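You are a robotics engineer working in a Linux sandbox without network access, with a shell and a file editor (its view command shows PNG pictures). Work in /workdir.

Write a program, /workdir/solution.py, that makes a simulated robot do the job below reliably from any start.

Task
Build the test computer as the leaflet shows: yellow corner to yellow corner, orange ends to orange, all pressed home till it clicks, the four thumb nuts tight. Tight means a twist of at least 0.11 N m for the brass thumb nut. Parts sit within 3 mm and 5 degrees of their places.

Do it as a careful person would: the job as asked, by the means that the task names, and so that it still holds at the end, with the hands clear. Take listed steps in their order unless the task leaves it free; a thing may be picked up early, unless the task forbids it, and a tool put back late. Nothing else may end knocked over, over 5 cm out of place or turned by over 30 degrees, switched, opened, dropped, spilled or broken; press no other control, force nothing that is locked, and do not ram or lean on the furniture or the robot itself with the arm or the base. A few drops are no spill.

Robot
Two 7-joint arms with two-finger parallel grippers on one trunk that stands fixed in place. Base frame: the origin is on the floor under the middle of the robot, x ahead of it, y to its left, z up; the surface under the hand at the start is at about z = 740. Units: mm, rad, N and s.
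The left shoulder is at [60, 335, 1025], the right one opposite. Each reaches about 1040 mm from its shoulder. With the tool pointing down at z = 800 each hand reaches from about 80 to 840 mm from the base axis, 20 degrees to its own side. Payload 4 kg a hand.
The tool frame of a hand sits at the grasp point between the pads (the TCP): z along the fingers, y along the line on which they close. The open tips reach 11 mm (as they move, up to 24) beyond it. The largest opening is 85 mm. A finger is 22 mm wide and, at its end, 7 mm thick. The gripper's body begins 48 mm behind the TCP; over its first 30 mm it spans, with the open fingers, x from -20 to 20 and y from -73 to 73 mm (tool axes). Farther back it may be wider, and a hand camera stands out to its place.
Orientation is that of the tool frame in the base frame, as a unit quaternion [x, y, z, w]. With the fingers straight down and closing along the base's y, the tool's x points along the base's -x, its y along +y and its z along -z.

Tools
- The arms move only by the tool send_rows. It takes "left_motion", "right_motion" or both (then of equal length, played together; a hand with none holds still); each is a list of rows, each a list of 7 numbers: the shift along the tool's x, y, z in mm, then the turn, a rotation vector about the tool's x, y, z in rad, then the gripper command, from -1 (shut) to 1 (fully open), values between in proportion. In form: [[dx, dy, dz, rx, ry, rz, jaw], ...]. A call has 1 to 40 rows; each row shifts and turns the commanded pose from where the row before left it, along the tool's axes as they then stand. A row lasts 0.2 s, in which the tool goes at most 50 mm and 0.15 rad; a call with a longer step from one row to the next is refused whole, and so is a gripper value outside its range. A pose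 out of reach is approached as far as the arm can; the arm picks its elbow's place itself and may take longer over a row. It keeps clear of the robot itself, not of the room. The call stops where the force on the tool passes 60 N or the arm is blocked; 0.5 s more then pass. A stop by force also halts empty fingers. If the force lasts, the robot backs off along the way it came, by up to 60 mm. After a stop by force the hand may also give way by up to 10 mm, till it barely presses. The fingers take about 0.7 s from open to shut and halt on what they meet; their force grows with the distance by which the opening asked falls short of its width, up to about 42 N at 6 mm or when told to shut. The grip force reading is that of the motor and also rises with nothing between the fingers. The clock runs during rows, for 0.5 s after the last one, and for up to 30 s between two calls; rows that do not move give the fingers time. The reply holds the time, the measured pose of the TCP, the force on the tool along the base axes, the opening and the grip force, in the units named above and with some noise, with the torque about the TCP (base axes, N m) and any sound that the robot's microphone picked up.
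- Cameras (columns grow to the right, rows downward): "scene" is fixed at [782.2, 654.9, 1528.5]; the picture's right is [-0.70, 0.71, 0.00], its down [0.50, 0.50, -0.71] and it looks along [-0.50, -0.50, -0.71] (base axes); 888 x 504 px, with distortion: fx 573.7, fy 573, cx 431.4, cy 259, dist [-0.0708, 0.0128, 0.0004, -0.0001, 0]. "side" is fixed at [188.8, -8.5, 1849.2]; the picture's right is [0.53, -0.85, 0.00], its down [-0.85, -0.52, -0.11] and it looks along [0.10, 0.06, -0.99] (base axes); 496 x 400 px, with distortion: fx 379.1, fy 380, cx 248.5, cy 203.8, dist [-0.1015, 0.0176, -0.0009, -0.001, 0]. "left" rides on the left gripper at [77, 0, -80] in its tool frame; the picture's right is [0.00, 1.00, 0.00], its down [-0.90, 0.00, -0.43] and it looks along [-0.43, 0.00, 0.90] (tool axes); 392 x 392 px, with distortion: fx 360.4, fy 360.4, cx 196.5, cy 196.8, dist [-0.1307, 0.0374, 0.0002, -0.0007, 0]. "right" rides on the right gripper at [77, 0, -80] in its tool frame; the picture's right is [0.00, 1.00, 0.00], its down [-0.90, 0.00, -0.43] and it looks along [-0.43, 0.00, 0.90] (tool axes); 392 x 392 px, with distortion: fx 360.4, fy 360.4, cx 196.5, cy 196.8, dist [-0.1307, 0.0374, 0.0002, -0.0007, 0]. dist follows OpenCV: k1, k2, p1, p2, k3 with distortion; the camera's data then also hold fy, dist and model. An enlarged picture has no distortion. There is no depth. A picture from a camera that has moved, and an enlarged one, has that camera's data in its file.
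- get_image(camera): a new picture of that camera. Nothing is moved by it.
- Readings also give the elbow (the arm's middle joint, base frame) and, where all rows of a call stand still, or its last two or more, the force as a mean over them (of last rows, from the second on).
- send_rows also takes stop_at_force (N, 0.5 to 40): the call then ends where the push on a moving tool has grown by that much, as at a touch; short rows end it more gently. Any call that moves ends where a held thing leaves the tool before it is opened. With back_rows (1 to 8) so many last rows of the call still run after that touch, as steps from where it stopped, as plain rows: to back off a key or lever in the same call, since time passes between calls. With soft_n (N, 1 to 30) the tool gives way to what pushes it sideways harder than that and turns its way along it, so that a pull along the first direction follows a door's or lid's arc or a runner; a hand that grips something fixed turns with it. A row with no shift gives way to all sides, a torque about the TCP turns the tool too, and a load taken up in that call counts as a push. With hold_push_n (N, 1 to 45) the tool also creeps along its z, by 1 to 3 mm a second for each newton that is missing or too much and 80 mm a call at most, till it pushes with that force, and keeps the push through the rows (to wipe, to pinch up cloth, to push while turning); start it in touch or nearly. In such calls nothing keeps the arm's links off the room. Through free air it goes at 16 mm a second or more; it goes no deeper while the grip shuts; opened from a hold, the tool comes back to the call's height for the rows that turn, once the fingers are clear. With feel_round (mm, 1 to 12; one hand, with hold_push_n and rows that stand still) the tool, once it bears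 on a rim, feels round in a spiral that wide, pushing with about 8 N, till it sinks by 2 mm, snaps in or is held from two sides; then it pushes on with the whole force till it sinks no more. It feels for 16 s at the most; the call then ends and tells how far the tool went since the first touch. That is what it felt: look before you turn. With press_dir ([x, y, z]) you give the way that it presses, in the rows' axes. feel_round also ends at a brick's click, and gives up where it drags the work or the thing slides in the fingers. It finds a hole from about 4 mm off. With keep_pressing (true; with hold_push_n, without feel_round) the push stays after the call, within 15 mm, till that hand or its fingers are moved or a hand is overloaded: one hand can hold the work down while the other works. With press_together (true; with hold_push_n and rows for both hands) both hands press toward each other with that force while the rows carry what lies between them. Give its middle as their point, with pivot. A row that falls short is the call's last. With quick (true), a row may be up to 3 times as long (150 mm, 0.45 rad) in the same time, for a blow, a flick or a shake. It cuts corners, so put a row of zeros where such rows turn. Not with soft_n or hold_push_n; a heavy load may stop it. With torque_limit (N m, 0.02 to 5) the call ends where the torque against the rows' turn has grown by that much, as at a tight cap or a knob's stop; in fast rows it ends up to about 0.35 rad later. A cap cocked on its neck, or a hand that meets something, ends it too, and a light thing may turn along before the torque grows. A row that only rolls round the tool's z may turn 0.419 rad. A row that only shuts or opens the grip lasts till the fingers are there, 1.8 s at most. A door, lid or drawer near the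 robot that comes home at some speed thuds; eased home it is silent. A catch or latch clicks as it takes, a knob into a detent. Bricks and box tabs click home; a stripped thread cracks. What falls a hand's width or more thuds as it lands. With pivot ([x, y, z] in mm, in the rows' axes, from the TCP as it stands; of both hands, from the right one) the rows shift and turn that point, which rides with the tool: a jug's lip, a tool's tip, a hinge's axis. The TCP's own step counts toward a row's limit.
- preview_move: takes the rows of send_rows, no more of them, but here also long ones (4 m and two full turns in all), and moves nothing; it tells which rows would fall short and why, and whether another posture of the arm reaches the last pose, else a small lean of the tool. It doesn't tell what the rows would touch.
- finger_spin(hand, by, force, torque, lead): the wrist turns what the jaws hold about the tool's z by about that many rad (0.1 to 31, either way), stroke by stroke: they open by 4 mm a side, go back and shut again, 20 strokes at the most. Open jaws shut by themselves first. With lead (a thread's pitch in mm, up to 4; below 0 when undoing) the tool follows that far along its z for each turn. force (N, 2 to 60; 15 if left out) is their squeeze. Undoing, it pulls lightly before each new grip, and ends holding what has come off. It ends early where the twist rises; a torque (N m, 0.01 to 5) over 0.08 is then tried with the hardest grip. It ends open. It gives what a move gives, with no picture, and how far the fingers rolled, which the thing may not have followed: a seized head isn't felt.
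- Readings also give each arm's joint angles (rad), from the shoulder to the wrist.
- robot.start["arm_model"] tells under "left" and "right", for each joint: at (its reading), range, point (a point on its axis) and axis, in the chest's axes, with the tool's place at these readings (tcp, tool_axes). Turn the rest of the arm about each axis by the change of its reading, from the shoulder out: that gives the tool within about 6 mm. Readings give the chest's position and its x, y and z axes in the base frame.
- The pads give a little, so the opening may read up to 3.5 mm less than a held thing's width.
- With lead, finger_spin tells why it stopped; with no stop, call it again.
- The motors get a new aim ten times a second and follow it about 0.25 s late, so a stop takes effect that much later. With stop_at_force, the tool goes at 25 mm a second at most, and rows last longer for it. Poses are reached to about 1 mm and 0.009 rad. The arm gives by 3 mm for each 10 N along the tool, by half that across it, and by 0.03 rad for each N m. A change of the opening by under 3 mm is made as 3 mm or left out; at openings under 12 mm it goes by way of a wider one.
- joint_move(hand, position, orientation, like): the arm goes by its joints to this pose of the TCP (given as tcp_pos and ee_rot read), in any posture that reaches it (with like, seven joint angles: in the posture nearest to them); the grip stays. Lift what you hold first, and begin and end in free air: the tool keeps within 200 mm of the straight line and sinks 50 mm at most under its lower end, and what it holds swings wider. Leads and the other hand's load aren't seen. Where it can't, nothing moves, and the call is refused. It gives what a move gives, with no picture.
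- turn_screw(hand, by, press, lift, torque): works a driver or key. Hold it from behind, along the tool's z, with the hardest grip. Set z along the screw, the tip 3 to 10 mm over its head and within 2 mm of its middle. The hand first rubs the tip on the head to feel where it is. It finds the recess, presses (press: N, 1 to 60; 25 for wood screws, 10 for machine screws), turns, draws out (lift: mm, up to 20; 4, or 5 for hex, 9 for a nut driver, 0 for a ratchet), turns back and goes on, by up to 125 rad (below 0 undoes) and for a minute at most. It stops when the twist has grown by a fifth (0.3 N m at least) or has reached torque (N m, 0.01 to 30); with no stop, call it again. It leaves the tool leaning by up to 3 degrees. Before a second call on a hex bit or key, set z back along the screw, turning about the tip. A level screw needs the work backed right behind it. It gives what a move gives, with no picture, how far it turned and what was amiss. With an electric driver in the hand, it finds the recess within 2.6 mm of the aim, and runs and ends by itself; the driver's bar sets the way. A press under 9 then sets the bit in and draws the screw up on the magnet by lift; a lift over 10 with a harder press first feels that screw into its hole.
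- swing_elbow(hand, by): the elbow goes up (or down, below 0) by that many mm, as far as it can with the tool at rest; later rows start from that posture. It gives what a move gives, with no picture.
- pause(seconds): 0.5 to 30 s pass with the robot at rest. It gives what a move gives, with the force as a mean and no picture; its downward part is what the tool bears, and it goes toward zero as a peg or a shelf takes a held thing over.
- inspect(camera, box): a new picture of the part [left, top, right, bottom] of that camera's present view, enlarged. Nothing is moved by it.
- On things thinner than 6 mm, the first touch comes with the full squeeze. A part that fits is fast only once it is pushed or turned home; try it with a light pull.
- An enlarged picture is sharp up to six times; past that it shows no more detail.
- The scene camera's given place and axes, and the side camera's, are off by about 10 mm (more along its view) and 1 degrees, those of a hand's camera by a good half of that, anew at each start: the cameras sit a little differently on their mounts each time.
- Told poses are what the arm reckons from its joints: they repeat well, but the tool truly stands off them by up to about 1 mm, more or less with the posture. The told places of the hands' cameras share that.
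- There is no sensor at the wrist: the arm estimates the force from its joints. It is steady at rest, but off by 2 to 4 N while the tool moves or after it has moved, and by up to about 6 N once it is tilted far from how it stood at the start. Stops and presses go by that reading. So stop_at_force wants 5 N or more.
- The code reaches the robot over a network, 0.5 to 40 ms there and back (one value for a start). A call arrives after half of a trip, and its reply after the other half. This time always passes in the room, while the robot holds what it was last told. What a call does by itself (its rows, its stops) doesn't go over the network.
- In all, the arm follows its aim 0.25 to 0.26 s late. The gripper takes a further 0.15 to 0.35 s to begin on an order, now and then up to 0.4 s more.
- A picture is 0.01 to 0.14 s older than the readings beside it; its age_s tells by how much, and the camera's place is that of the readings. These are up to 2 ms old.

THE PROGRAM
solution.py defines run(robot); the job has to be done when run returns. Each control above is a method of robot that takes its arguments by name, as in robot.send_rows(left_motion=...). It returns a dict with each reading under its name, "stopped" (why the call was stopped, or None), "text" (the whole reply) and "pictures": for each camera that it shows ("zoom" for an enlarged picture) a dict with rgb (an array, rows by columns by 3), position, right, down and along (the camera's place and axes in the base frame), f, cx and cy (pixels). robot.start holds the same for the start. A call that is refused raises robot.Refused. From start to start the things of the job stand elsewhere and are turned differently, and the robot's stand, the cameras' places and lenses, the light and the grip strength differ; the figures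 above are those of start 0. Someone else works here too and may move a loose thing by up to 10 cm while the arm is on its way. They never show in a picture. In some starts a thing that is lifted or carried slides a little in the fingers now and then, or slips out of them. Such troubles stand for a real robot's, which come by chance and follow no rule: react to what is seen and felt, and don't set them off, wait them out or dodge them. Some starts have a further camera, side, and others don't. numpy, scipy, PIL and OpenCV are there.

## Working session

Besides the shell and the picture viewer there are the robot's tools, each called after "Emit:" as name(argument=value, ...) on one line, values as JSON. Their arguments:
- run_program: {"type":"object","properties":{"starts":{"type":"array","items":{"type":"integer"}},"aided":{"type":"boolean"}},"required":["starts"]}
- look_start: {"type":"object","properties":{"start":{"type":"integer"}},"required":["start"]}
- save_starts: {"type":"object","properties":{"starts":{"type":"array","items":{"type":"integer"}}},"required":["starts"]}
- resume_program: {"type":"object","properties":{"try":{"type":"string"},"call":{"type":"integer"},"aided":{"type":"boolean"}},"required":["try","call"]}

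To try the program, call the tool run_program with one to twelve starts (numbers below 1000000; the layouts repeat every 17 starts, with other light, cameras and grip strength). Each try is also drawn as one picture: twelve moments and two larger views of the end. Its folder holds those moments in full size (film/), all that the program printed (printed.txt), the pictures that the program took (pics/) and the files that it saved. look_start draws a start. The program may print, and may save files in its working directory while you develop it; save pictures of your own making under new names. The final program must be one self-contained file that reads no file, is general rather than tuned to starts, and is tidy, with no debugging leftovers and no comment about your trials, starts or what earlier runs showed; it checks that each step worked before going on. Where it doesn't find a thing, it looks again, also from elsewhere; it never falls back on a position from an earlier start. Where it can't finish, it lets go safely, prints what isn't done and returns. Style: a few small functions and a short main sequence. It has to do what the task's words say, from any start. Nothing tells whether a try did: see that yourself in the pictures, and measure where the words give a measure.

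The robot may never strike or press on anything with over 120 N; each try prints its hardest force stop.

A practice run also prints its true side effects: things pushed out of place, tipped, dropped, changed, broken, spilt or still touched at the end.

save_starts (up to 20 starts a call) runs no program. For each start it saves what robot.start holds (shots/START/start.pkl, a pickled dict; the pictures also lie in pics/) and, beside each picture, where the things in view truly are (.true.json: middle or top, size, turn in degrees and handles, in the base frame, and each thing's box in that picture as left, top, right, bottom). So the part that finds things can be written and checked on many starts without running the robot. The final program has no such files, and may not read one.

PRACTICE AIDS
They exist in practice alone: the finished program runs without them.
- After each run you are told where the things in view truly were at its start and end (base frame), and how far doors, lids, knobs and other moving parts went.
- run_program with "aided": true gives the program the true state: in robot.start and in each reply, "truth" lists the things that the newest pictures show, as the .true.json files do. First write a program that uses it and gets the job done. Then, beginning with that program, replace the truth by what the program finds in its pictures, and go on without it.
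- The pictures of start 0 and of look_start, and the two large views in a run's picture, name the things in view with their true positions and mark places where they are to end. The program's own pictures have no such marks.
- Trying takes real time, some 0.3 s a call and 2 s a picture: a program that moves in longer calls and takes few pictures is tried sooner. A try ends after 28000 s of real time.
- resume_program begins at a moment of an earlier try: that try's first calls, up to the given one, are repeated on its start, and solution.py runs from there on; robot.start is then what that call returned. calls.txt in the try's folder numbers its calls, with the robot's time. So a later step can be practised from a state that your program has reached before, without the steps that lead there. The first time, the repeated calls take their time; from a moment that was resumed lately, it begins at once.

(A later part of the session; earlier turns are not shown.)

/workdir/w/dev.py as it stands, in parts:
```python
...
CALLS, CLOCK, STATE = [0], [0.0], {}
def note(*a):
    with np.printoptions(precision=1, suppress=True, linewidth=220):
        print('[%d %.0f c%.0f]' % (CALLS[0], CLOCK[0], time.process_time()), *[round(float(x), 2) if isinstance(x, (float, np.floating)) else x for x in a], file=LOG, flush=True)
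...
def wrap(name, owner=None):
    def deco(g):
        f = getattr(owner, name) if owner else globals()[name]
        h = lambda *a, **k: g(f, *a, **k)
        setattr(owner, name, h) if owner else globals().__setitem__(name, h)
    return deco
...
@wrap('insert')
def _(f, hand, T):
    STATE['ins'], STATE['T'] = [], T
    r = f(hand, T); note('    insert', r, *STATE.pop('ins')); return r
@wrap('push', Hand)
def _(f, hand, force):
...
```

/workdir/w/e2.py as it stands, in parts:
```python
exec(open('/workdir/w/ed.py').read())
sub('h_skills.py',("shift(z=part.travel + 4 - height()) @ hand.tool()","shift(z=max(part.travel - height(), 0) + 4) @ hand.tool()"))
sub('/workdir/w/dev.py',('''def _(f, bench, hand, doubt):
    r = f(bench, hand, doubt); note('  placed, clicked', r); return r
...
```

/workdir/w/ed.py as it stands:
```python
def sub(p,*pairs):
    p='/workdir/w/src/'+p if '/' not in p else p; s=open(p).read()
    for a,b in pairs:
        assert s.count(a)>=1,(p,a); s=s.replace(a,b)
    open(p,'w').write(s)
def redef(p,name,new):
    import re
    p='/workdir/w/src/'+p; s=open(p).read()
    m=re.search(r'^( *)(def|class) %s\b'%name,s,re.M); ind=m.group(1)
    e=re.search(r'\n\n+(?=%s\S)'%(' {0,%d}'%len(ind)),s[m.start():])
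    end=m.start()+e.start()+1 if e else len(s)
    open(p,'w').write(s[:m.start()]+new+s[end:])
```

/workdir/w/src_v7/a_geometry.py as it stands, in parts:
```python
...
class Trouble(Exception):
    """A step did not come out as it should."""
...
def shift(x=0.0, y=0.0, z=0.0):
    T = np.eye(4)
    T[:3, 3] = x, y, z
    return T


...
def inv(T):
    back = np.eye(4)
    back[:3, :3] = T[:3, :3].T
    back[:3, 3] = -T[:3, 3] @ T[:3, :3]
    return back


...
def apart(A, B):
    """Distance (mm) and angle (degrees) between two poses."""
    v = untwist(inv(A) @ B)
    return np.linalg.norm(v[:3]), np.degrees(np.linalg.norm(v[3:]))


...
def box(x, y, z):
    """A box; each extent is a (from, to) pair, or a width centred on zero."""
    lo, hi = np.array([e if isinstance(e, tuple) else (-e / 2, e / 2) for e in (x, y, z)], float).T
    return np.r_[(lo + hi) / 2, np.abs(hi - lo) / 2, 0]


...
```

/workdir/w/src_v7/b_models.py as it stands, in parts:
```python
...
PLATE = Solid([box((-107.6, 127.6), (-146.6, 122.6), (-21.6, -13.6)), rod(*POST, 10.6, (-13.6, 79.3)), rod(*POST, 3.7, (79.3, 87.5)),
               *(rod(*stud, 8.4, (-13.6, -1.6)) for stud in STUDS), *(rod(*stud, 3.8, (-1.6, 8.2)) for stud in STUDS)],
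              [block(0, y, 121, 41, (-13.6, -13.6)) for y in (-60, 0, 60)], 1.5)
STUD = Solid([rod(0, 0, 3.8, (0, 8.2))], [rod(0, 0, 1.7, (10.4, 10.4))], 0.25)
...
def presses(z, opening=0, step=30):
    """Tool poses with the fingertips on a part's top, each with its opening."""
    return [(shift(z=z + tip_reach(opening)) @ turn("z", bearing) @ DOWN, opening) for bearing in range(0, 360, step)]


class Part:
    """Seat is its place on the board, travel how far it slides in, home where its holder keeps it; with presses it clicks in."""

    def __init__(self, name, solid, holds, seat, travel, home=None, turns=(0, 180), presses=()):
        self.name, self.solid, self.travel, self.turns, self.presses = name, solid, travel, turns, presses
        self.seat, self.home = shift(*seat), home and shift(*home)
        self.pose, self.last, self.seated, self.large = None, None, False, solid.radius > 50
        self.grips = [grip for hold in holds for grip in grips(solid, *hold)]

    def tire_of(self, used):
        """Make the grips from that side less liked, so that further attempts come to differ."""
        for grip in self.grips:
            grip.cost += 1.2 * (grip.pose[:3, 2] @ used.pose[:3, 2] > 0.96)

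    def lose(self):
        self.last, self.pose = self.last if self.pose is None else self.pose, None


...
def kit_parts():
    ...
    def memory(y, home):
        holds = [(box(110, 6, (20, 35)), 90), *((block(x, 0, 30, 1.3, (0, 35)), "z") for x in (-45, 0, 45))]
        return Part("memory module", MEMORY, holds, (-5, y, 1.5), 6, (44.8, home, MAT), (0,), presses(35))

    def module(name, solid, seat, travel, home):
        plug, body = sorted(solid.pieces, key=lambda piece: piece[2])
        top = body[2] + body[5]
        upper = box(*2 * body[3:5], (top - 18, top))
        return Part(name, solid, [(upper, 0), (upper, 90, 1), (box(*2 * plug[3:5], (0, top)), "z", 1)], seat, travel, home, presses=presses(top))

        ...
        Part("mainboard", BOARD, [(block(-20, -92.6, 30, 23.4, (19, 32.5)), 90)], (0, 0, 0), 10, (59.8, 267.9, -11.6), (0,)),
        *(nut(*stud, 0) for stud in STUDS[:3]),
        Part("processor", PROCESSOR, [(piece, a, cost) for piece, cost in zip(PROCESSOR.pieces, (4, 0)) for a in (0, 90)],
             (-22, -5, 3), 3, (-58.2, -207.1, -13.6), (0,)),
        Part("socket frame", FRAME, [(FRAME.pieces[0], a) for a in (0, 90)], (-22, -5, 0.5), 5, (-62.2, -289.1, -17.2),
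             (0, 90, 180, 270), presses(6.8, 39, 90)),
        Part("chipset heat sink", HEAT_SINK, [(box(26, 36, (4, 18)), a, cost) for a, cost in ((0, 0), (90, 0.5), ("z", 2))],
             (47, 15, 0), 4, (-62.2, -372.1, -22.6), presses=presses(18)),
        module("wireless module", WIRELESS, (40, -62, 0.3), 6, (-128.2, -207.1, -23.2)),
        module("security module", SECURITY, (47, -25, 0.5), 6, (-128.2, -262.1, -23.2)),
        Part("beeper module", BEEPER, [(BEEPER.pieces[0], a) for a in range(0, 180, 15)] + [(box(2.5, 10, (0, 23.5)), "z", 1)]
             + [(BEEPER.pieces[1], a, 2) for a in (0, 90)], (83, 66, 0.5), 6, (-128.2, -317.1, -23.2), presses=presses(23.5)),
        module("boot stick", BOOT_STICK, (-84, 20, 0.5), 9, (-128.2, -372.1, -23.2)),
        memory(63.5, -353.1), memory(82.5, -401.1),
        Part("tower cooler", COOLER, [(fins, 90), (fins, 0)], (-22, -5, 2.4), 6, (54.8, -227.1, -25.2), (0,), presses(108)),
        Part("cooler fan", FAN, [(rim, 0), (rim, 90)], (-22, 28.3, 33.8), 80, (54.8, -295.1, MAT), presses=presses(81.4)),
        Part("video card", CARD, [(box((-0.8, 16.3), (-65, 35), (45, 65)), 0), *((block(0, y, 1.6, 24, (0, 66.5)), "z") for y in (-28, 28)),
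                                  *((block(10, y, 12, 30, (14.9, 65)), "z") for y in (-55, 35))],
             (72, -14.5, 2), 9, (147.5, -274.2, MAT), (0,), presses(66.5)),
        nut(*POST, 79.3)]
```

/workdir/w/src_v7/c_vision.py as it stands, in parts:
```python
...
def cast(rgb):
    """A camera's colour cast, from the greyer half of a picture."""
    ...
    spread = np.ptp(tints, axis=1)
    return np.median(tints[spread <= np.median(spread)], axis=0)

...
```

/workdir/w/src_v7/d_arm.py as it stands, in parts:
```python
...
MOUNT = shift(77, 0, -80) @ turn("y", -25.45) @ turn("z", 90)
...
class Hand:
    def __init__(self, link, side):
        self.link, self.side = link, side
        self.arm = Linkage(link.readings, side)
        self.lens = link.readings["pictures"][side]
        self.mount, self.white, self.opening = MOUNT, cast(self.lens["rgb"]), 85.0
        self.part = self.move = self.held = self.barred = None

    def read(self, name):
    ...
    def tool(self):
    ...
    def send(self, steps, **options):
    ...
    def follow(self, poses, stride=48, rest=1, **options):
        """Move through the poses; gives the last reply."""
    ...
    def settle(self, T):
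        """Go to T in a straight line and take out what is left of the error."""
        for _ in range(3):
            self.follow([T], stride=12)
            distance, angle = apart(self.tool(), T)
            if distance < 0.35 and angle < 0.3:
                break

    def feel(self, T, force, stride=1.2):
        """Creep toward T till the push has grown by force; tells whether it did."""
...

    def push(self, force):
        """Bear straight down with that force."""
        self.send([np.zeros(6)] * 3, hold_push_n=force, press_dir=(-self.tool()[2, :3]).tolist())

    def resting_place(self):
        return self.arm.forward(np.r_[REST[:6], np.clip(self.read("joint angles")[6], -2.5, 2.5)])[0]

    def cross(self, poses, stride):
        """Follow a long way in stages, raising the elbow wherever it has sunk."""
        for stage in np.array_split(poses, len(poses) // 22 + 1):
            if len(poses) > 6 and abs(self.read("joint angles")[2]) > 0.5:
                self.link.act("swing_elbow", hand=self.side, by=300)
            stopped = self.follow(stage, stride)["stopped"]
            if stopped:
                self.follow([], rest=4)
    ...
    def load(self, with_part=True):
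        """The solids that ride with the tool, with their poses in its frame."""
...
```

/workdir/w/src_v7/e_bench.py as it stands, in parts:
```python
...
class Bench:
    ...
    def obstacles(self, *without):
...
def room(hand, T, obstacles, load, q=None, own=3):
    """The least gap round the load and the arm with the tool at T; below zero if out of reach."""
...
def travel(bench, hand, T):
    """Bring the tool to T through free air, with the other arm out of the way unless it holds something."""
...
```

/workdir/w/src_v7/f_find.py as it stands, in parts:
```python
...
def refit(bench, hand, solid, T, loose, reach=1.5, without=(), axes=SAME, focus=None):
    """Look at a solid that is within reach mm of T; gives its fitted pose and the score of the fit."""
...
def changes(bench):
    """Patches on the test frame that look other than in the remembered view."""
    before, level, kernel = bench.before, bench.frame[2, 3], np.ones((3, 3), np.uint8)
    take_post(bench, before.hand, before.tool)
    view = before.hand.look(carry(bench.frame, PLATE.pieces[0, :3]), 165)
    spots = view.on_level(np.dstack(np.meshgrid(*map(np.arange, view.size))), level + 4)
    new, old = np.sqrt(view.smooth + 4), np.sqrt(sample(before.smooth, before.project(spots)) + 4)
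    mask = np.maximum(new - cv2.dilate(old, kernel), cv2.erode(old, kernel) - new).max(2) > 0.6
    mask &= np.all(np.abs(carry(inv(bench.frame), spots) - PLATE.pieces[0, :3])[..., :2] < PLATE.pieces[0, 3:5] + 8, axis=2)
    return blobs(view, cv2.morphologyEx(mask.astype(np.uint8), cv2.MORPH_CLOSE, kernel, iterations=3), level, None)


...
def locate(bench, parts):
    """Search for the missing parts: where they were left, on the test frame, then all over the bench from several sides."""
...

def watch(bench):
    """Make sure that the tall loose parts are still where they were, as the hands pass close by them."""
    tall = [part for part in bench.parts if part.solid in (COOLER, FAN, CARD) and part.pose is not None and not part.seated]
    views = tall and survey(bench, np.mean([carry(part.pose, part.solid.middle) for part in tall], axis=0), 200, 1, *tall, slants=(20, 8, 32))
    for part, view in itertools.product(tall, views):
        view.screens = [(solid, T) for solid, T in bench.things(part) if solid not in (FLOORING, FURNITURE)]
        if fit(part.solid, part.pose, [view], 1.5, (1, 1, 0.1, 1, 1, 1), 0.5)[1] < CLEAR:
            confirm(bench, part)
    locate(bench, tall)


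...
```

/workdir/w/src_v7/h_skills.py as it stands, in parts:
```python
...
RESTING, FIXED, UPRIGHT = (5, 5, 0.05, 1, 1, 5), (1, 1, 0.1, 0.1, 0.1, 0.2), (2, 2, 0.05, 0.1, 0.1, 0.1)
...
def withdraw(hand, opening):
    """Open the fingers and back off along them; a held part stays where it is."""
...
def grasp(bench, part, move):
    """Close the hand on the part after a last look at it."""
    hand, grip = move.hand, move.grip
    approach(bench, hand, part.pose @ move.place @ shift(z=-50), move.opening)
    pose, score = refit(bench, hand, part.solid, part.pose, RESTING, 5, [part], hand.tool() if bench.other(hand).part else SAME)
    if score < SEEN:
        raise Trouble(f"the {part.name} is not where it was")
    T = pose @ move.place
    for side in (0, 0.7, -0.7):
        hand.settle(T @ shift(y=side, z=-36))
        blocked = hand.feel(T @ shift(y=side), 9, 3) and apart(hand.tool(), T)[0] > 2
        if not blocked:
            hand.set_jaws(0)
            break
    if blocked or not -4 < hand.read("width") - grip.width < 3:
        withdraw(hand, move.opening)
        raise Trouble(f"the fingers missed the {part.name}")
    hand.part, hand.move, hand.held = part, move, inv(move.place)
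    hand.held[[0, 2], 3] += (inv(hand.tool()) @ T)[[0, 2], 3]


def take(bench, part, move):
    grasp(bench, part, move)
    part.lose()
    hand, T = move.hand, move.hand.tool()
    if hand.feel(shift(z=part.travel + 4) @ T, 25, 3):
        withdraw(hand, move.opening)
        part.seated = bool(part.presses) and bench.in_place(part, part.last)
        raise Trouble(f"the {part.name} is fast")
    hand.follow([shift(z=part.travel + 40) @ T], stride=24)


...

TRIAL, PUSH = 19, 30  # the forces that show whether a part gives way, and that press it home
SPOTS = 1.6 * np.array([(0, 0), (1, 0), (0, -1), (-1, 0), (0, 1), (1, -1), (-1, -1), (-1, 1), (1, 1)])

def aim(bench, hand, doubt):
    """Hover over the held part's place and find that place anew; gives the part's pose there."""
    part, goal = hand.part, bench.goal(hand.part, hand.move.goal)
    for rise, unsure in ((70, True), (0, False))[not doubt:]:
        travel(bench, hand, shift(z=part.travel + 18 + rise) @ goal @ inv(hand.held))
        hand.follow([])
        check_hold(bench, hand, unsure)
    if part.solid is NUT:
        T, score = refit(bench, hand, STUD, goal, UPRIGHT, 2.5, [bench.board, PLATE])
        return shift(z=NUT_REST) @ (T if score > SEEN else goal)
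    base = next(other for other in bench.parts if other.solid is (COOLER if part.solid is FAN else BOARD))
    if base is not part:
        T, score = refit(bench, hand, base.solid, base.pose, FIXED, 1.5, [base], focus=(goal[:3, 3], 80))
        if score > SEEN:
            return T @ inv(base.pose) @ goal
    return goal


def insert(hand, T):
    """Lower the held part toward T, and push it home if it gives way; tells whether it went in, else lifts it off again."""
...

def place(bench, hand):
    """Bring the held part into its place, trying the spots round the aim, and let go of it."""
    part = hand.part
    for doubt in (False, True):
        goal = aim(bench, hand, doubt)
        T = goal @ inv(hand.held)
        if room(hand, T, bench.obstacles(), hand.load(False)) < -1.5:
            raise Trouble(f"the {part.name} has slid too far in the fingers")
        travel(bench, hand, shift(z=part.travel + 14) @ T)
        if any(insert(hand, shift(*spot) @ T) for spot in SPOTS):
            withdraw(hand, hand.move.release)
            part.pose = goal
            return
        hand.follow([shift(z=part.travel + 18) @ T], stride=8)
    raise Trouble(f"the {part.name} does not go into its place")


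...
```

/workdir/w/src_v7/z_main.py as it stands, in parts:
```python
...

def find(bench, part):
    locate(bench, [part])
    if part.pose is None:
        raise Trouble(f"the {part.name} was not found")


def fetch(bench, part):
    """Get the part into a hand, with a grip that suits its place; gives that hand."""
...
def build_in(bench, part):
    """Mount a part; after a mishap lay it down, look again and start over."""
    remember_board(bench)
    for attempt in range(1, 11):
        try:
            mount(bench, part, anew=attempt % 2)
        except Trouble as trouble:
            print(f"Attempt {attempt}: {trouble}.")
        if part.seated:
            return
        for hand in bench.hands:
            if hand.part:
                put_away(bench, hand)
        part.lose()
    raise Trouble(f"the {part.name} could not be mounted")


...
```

```bash
cd /workdir; cat > /tmp/e1.py <<'E'
exec(open('/workdir/w/ed.py').read())
sub('d_arm.py',
('''        self.mount, self.white, self.opening = MOUNT, cast(self.lens["rgb"]), 85.0
''','''        self.mount, self.white, self.opening, self.tare = MOUNT, cast(self.lens["rgb"]), 85.0, 0.0
'''),
('''        """Go to T in a straight line and take out what is left of the error."""''','''        """Go to T in a straight line, take out what is left of the error and note the force that reads there."""'''),
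('''            if distance < 0.35 and angle < 0.3:
                break
''','''            if distance < 0.35 and angle < 0.3:
                break
        self.tare = self.read("ft_force")[2]
'''))
redef('d_arm.py','push','''    def push(self, force):
        """Bear straight down with that force."""
        self.send([np.zeros(6)] * 3, hold_push_n=force, press_dir=(-self.tool()[2, :3]).tolist())

    def comes_free(self):
        """Pull lightly upward; tells whether what is held follows, else eases off again."""
        start = self.tool()
        self.follow([shift(z=6.5) @ start], stride=3, rest=3)
        if self.read("ft_force")[2] > self.tare - 9:
            return True
        self.follow([start], stride=3)
        self.push(5)
        return False
''')
sub('h_skills.py',
('''        blocked = hand.feel(T @ shift(y=side), 9, 3) and apart(hand.tool(), T)[0] > 2
''','''        blocked = any(hand.feel(T @ shift(y=side), 9, stride) for stride in (3, 1.2)) and apart(hand.tool(), T)[0] > 2
'''),
('''-4 < hand.read("width") - grip.width < 3:''','''-4 < hand.read("width") - grip.width < 3 + 0.04 * grip.width:'''),
('''    if hand.feel(shift(z=part.travel + 4) @ T, 25, 3):
''','''    if not hand.comes_free() or hand.feel(shift(z=part.travel + 8) @ T, 25, 3):
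'''),
('''TRIAL, PUSH = 19, 30  # the forces that show whether a part gives way, and that press it home
''','''TRIAL, PUSH = 19, 30  # the forces that show whether a part gives way, and that press it home
'''),
('''        T, score = refit(bench, hand, STUD, goal, UPRIGHT, 2.5, [bench.board, PLATE])''','''        T, score = refit(bench, hand, STUD, goal, UPRIGHT, 2.5 + 2 * doubt, [bench.board, PLATE])'''),
('''FIXED, 1.5, [base], focus''','''FIXED, 1.5 + 3 * doubt, [base], focus'''))
redef('h_skills.py','insert','''def insert(hand, T, firmly):
    """Lower the held part toward T and push on if it gives way; gives its heights over T at the touch and at the end."""
    def offset():
        return hand.tool()[:3, 3] - T[:3, 3]

    part, clicks = hand.part, hand.link.clicks
    hand.feel(shift(z=-8) @ T, 7)
    touch = offset()[2]
    if part.presses:
        hand.push(TRIAL)
        if hand.link.clicks == clicks and (firmly or offset()[2] < max(touch - 0.8, part.travel - 1.5)):
            hand.follow([shift(*offset()[:2] * 0.7) @ hand.tool()])  # eases the sideways load
            hand.push(PUSH if firmly else part.force)
        hand.push(5)
    return touch, offset()[2]


def try_spots(hand, T, doubt):
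    """Try the spots round T till the held part goes in, or slides in the fingers; tells whether it went in."""
    part, clicks, rim, hover = hand.part, hand.link.clicks, 0, hand.part.travel + 8
    for spot in SPOTS if doubt else SPOTS[:5]:
        hand.settle(shift(*spot, hover) @ T)
        touch, end = insert(hand, shift(*spot) @ T, doubt and part.force == PUSH)
        if (part.presses and hand.link.clicks > clicks) or abs(touch) < 2.2 or not hand.comes_free():
            return True
        rim, hover = max(rim, touch), max(rim, touch, part.travel) + 3.5
        hand.follow([shift(*spot, hover) @ T], stride=8)
        if end < rim - 2:
            break
    return False
''')
redef('h_skills.py','place','''def place(bench, hand):
    """Bring the held part into its place and let go of it; after a miss it is measured anew."""
    part = hand.part
    for doubt in (False, True, True):
        goal = aim(bench, hand, doubt)
        T = goal @ inv(hand.held)
        if room(hand, T, bench.obstacles(), hand.load(False)) < -1.5:
            raise Trouble(f"the {part.name} has slid too far in the fingers")
        travel(bench, hand, shift(z=part.travel + 14) @ T)
        if try_spots(hand, T, doubt):
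            withdraw(hand, hand.move.release)
            part.pose = goal
            return
        hand.follow([shift(z=part.travel + 18) @ T], stride=8)
    raise Trouble(f"the {part.name} does not go into its place")
''')
sub('h_skills.py',('''TRIAL, PUSH = 19, 30  # the forces that show whether a part gives way, and that press it home
''',''))
sub('b_models.py',
('''class Part:
    """Seat is its place on the board, travel how far it slides in, home where its holder keeps it; with presses it clicks in."""

    def __init__(self, name, solid, holds, seat, travel, home=None, turns=(0, 180), presses=()):
        self.name, self.solid, self.travel, self.turns, self.presses = name, solid, travel, turns, presses
''','''TRIAL, NUDGE, PUSH = 19, 23, 30  # forces that show whether a part gives way, and that press a small or a stiff one home


class Part:
    """Seat is its place on the board, travel how far it slides in, home where its holder keeps it; with presses it clicks in."""

    def __init__(self, name, solid, holds, seat, travel, home=None, turns=(0, 180), presses=(), force=PUSH):
        self.name, self.solid, self.travel, self.turns, self.presses, self.force = name, solid, travel, turns, presses, force
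'''),
('def module(name, solid, seat, travel, home):','def module(name, solid, seat, travel, home, force=NUDGE):'),
('''        return Part(name, solid, [(upper, 0), (upper, 90, 1), (box(*2 * plug[3:5], (0, top)), "z", 1)], seat, travel, home, presses=presses(top))''',
'''        holds = [(upper, 0), (upper, 90, 1), (box(*2 * plug[3:5], (0, top)), "z", 1)]
        return Part(name, solid, holds, seat, travel, home, presses=presses(top), force=force)'''),
('(40, -62, 0.3), 6','(40, -62.4, 0.3), 6'),
('(-128.2, -317.1, -23.2), presses=presses(23.5)),','(-128.2, -317.1, -23.2), presses=presses(23.5), force=NUDGE),'),
('9, (-128.2, -372.1, -23.2)),','9, (-128.2, -372.1, -23.2), PUSH),'),
('memory(63.5, -353.1), memory(82.5, -401.1)','memory(63.8, -353.1), memory(83.2, -401.1)'))
sub('f_find.py',
('''    mask = np.maximum(new - cv2.dilate(old, kernel), cv2.erode(old, kernel) - new).max(2) > 0.6
''','''    new *= np.median(old / new, axis=(0, 1))
    mask = np.maximum(new - cv2.dilate(old, kernel), cv2.erode(old, kernel) - new).max(2) > 0.85
'''))
redef('z_main.py','find','''def find(bench, part):
    for _ in range(3):
        with contextlib.suppress(Trouble):
            locate(bench, [part])
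    if part.pose is None:
        raise Trouble(f"the {part.name} was not found")
''')
sub('z_main.py',
('''    watch(bench)
    find(bench, part)
    clicks = bench.link.clicks
''','''    watch(bench)
    clicks = bench.link.clicks
'''),
('''    for attempt in range(1, 11):
        try:
''','''    for attempt in range(1, 11):
        find(bench, part)
        try:
'''))
sub('/workdir/w/dev.py',
('''def _(f, hand, T):
    STATE['ins'], STATE['T'] = [], T
    r = f(hand, T); note('    insert', r, *STATE.pop('ins')); return r
''','''def _(f, hand, T, firmly):
    STATE['ins'], STATE['T'] = [], T
    try: return f(hand, T, firmly)
    finally: note('    insert', *STATE.pop('ins'))
@wrap('try_spots')
def _(f, hand, T, doubt):
    r = f(hand, T, doubt); note('   spots', r); return r
@wrap('comes_free', Hand)
def _(f, hand):
    t = hand.tare; r = f(hand); d = hand.read('ft_force')[2] - t
    if not r or d < -7: note('   comes_free', r, d)
    return r
'''))
E
python3 /tmp/e1.py; cat w/t33.py | head -30; sed -n 1,60p w/src/c_vision.py
```

```text
exec(open('/workdir/w/tools.py').read())
ims=[]
for run,a,b in (('103',320,349),('103',320,381),('103',1019,1037),('118',371,395),('111',238,261)):
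    d='/workdir/runs/028_start'+run; V,D=meta(d); frame=[m for m in D if 'frame' in m][0]['frame']
    if a not in V: print('no',run); continue
    before,view=getview(d,V,a),getview(d,V,b); level=frame[2,3]; kernel=np.ones((3,3),np.uint8)
    spots = view.on_level(np.dstack(np.meshgrid(*map(np.arange, view.size))), level + 4)
    new, old = np.sqrt(view.smooth + 4), np.sqrt(sample(before.smooth, before.project(spots)) + 4)
    g=np.median(old/new,axis=(0,1)); print(run,g, apart(before.pose,view.pose))
    new*=g
    diff=np.maximum(new - cv2.dilate(old, kernel), cv2.erode(old, kernel) - new).max(2)
    inside=np.all(np.abs(carry(inv(frame), spots) - PLATE.pieces[0, :3])[..., :2] < PLATE.pieces[0, 3:5] + 8, axis=2)
    print(np.percentile(diff[inside],[50,90,99,99.9]))
    for th in (0.5,0.7,1):
        mask=(diff>th)&inside
        print('  ',th,[(round(c.area), *np.round(carry(inv(frame), c.spot)[:2]).tolist()) for c in blobs(view, cv2.morphologyEx(mask.astype(np.uint8), cv2.MORPH_CLOSE, kernel, iterations=3), level, None)])
    ims.append(np.dstack([np.clip(diff*128,0,255).astype(np.uint8)]*3))
mont(ims,5,scale=0.7)


# ---------------------------------------------------------------- pictures

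# Ranges of hue, saturation and brightness against the picture as a whole.
COLOURS = {"red": ((-14, 9), (0.58, 1), (0.15, 9)), "orange": ((8, 32), (0.45, 1), (0.15, 9)), "gold": ((32, 66), (0.3, 1), (0.15, 9)),
           "green": ((100, 180), (0.25, 1), (0.1, 9)), "blue": ((208, 250), (0.5, 1), (0.05, 9)), "teal": ((170, 230), (0.13, 0.5), (0.35, 9)),
           "pink": ((-35, 14), (0.2, 0.6), (0.4, 9)), "black": ((-60, 300), (0, 0.4), (0, 0.45)), "pale": ((-60, 300), (0, 0.17), (0.4, 9)),
           "grey": ((-60, 300), (0, 0.17), (0, 9))}


def cast(rgb):
    """A camera's colour cast, from the greyer half of a picture."""
    tints = (rgb / (rgb.mean(axis=2, keepdims=True) + 1e-3))[(rgb.min(axis=2) > 20) & (rgb.max(axis=2) < 250)]
    spread = np.ptp(tints, axis=1)
    return np.median(tints[spread <= np.median(spread)], axis=0)


class View:
    """An enlarged picture with the true pose of its camera."""

    def __init__(self, picture, pose, white, screens=()):
        self.rgb, self.pose, self.screens, self.masks = (picture["rgb"] / white).astype(np.float32), pose, list(screens), {}
        self.f, self.centre = picture["f"], np.array([picture["cx"], picture["cy"]]) - 0.5
        self.size = np.array(self.rgb.shape[1::-1])
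        self.smooth = cv2.GaussianBlur(self.rgb, (0, 0), 0.9)
        self.slopes = [cv2.Sobel(22 * np.sqrt(self.smooth + 4), -1, *d, scale=1 / 8) for d in ((1, 0), (0, 1))]

    def mask(self, colour):
        if not self.masks:
            hue, saturation, value = cv2.split(cv2.cvtColor(self.smooth, cv2.COLOR_RGB2HSV))
            channels = (hue + 60) % 360 - 60, saturation, value / np.percentile(value, 70)
            self.masks = {name: np.all([(low <= c) & (c <= high) for c, (low, high) in zip(channels, ranges)], axis=0) for name, ranges in COLOURS.items()}
        return self.masks[colour]

    def project(self, points):
        c = carry(inv(self.pose), points)
        return self.centre + self.f * c[..., :2] / np.maximum(c[..., 2:], 1.0)

    def inside(self, pixels, rim=3):
        return np.all((pixels > rim) & (pixels < self.size - 1 - rim), axis=-1)

    def on_level(self, pixels, z):
        """Where the rays through these pixels meet the height z."""
        flat = (np.asarray(pixels) - self.centre) / self.f
        ray = np.concatenate([flat, flat[..., :1] * 0 + 1], axis=-1) @ self.pose[:3, :3].T
        return self.pose[:3, 3] + ray * (z - self.pose[2, 3]) / ray[..., 2:]

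    def shows(self, points, grow=0.15):
        """Which points are in the picture and not behind one of the known things."""
        shown = self.inside(self.project(points))
        for solid, T in self.screens:
            back = inv(T)
            shown[shown] = ~solid.hides(carry(back, points[shown]), carry(back, self.pose[:3, 3]), grow)
        return shown

    def visible_edges(self, solid, T):
        eye = carry(inv(T), self.pose[:3, 3])
        points = solid.edge_points(solid.edges, eye)
        shown = self.shows(carry(T, points))
```

```bash
cd /workdir; cat > /tmp/e2.py <<'E'
exec(open('/workdir/w/ed.py').read())
redef('z_main.py','find','''def find(bench, part):
    for _ in range(3):
        with contextlib.suppress(Trouble):
            watch(bench)
            locate(bench, [part])
        if part.pose is not None:
            return
    raise Trouble(f"the {part.name} was not found")
''')
sub('z_main.py',('''    watch(bench)
    clicks = bench.link.clicks
''','''    clicks = bench.link.clicks
'''))
E
python3 /tmp/e2.py; sed -n 108,116p w/src/h_skills.py; sed -n 1,62p w/src/z_main.py | grep -n "find\|watch"; w/build.sh 'WALL=75'
```

```text
# ---------------------------------------------------------------- fitting and pressing home

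SPOTS = 1.6 * np.array([(0, 0), (1, 0), (0, -1), (-1, 0), (0, 1), (1, -1), (-1, -1), (-1, 1), (1, 1)])


def aim(bench, hand, doubt):
    """Hover over the held part's place and find that place anew; gives the part's pose there."""
    part, goal = hand.part, bench.goal(hand.part, hand.move.goal)
5:def find(bench, part):
8:            watch(bench)
26:        find(bench, part)
50:        find(bench, part)
```

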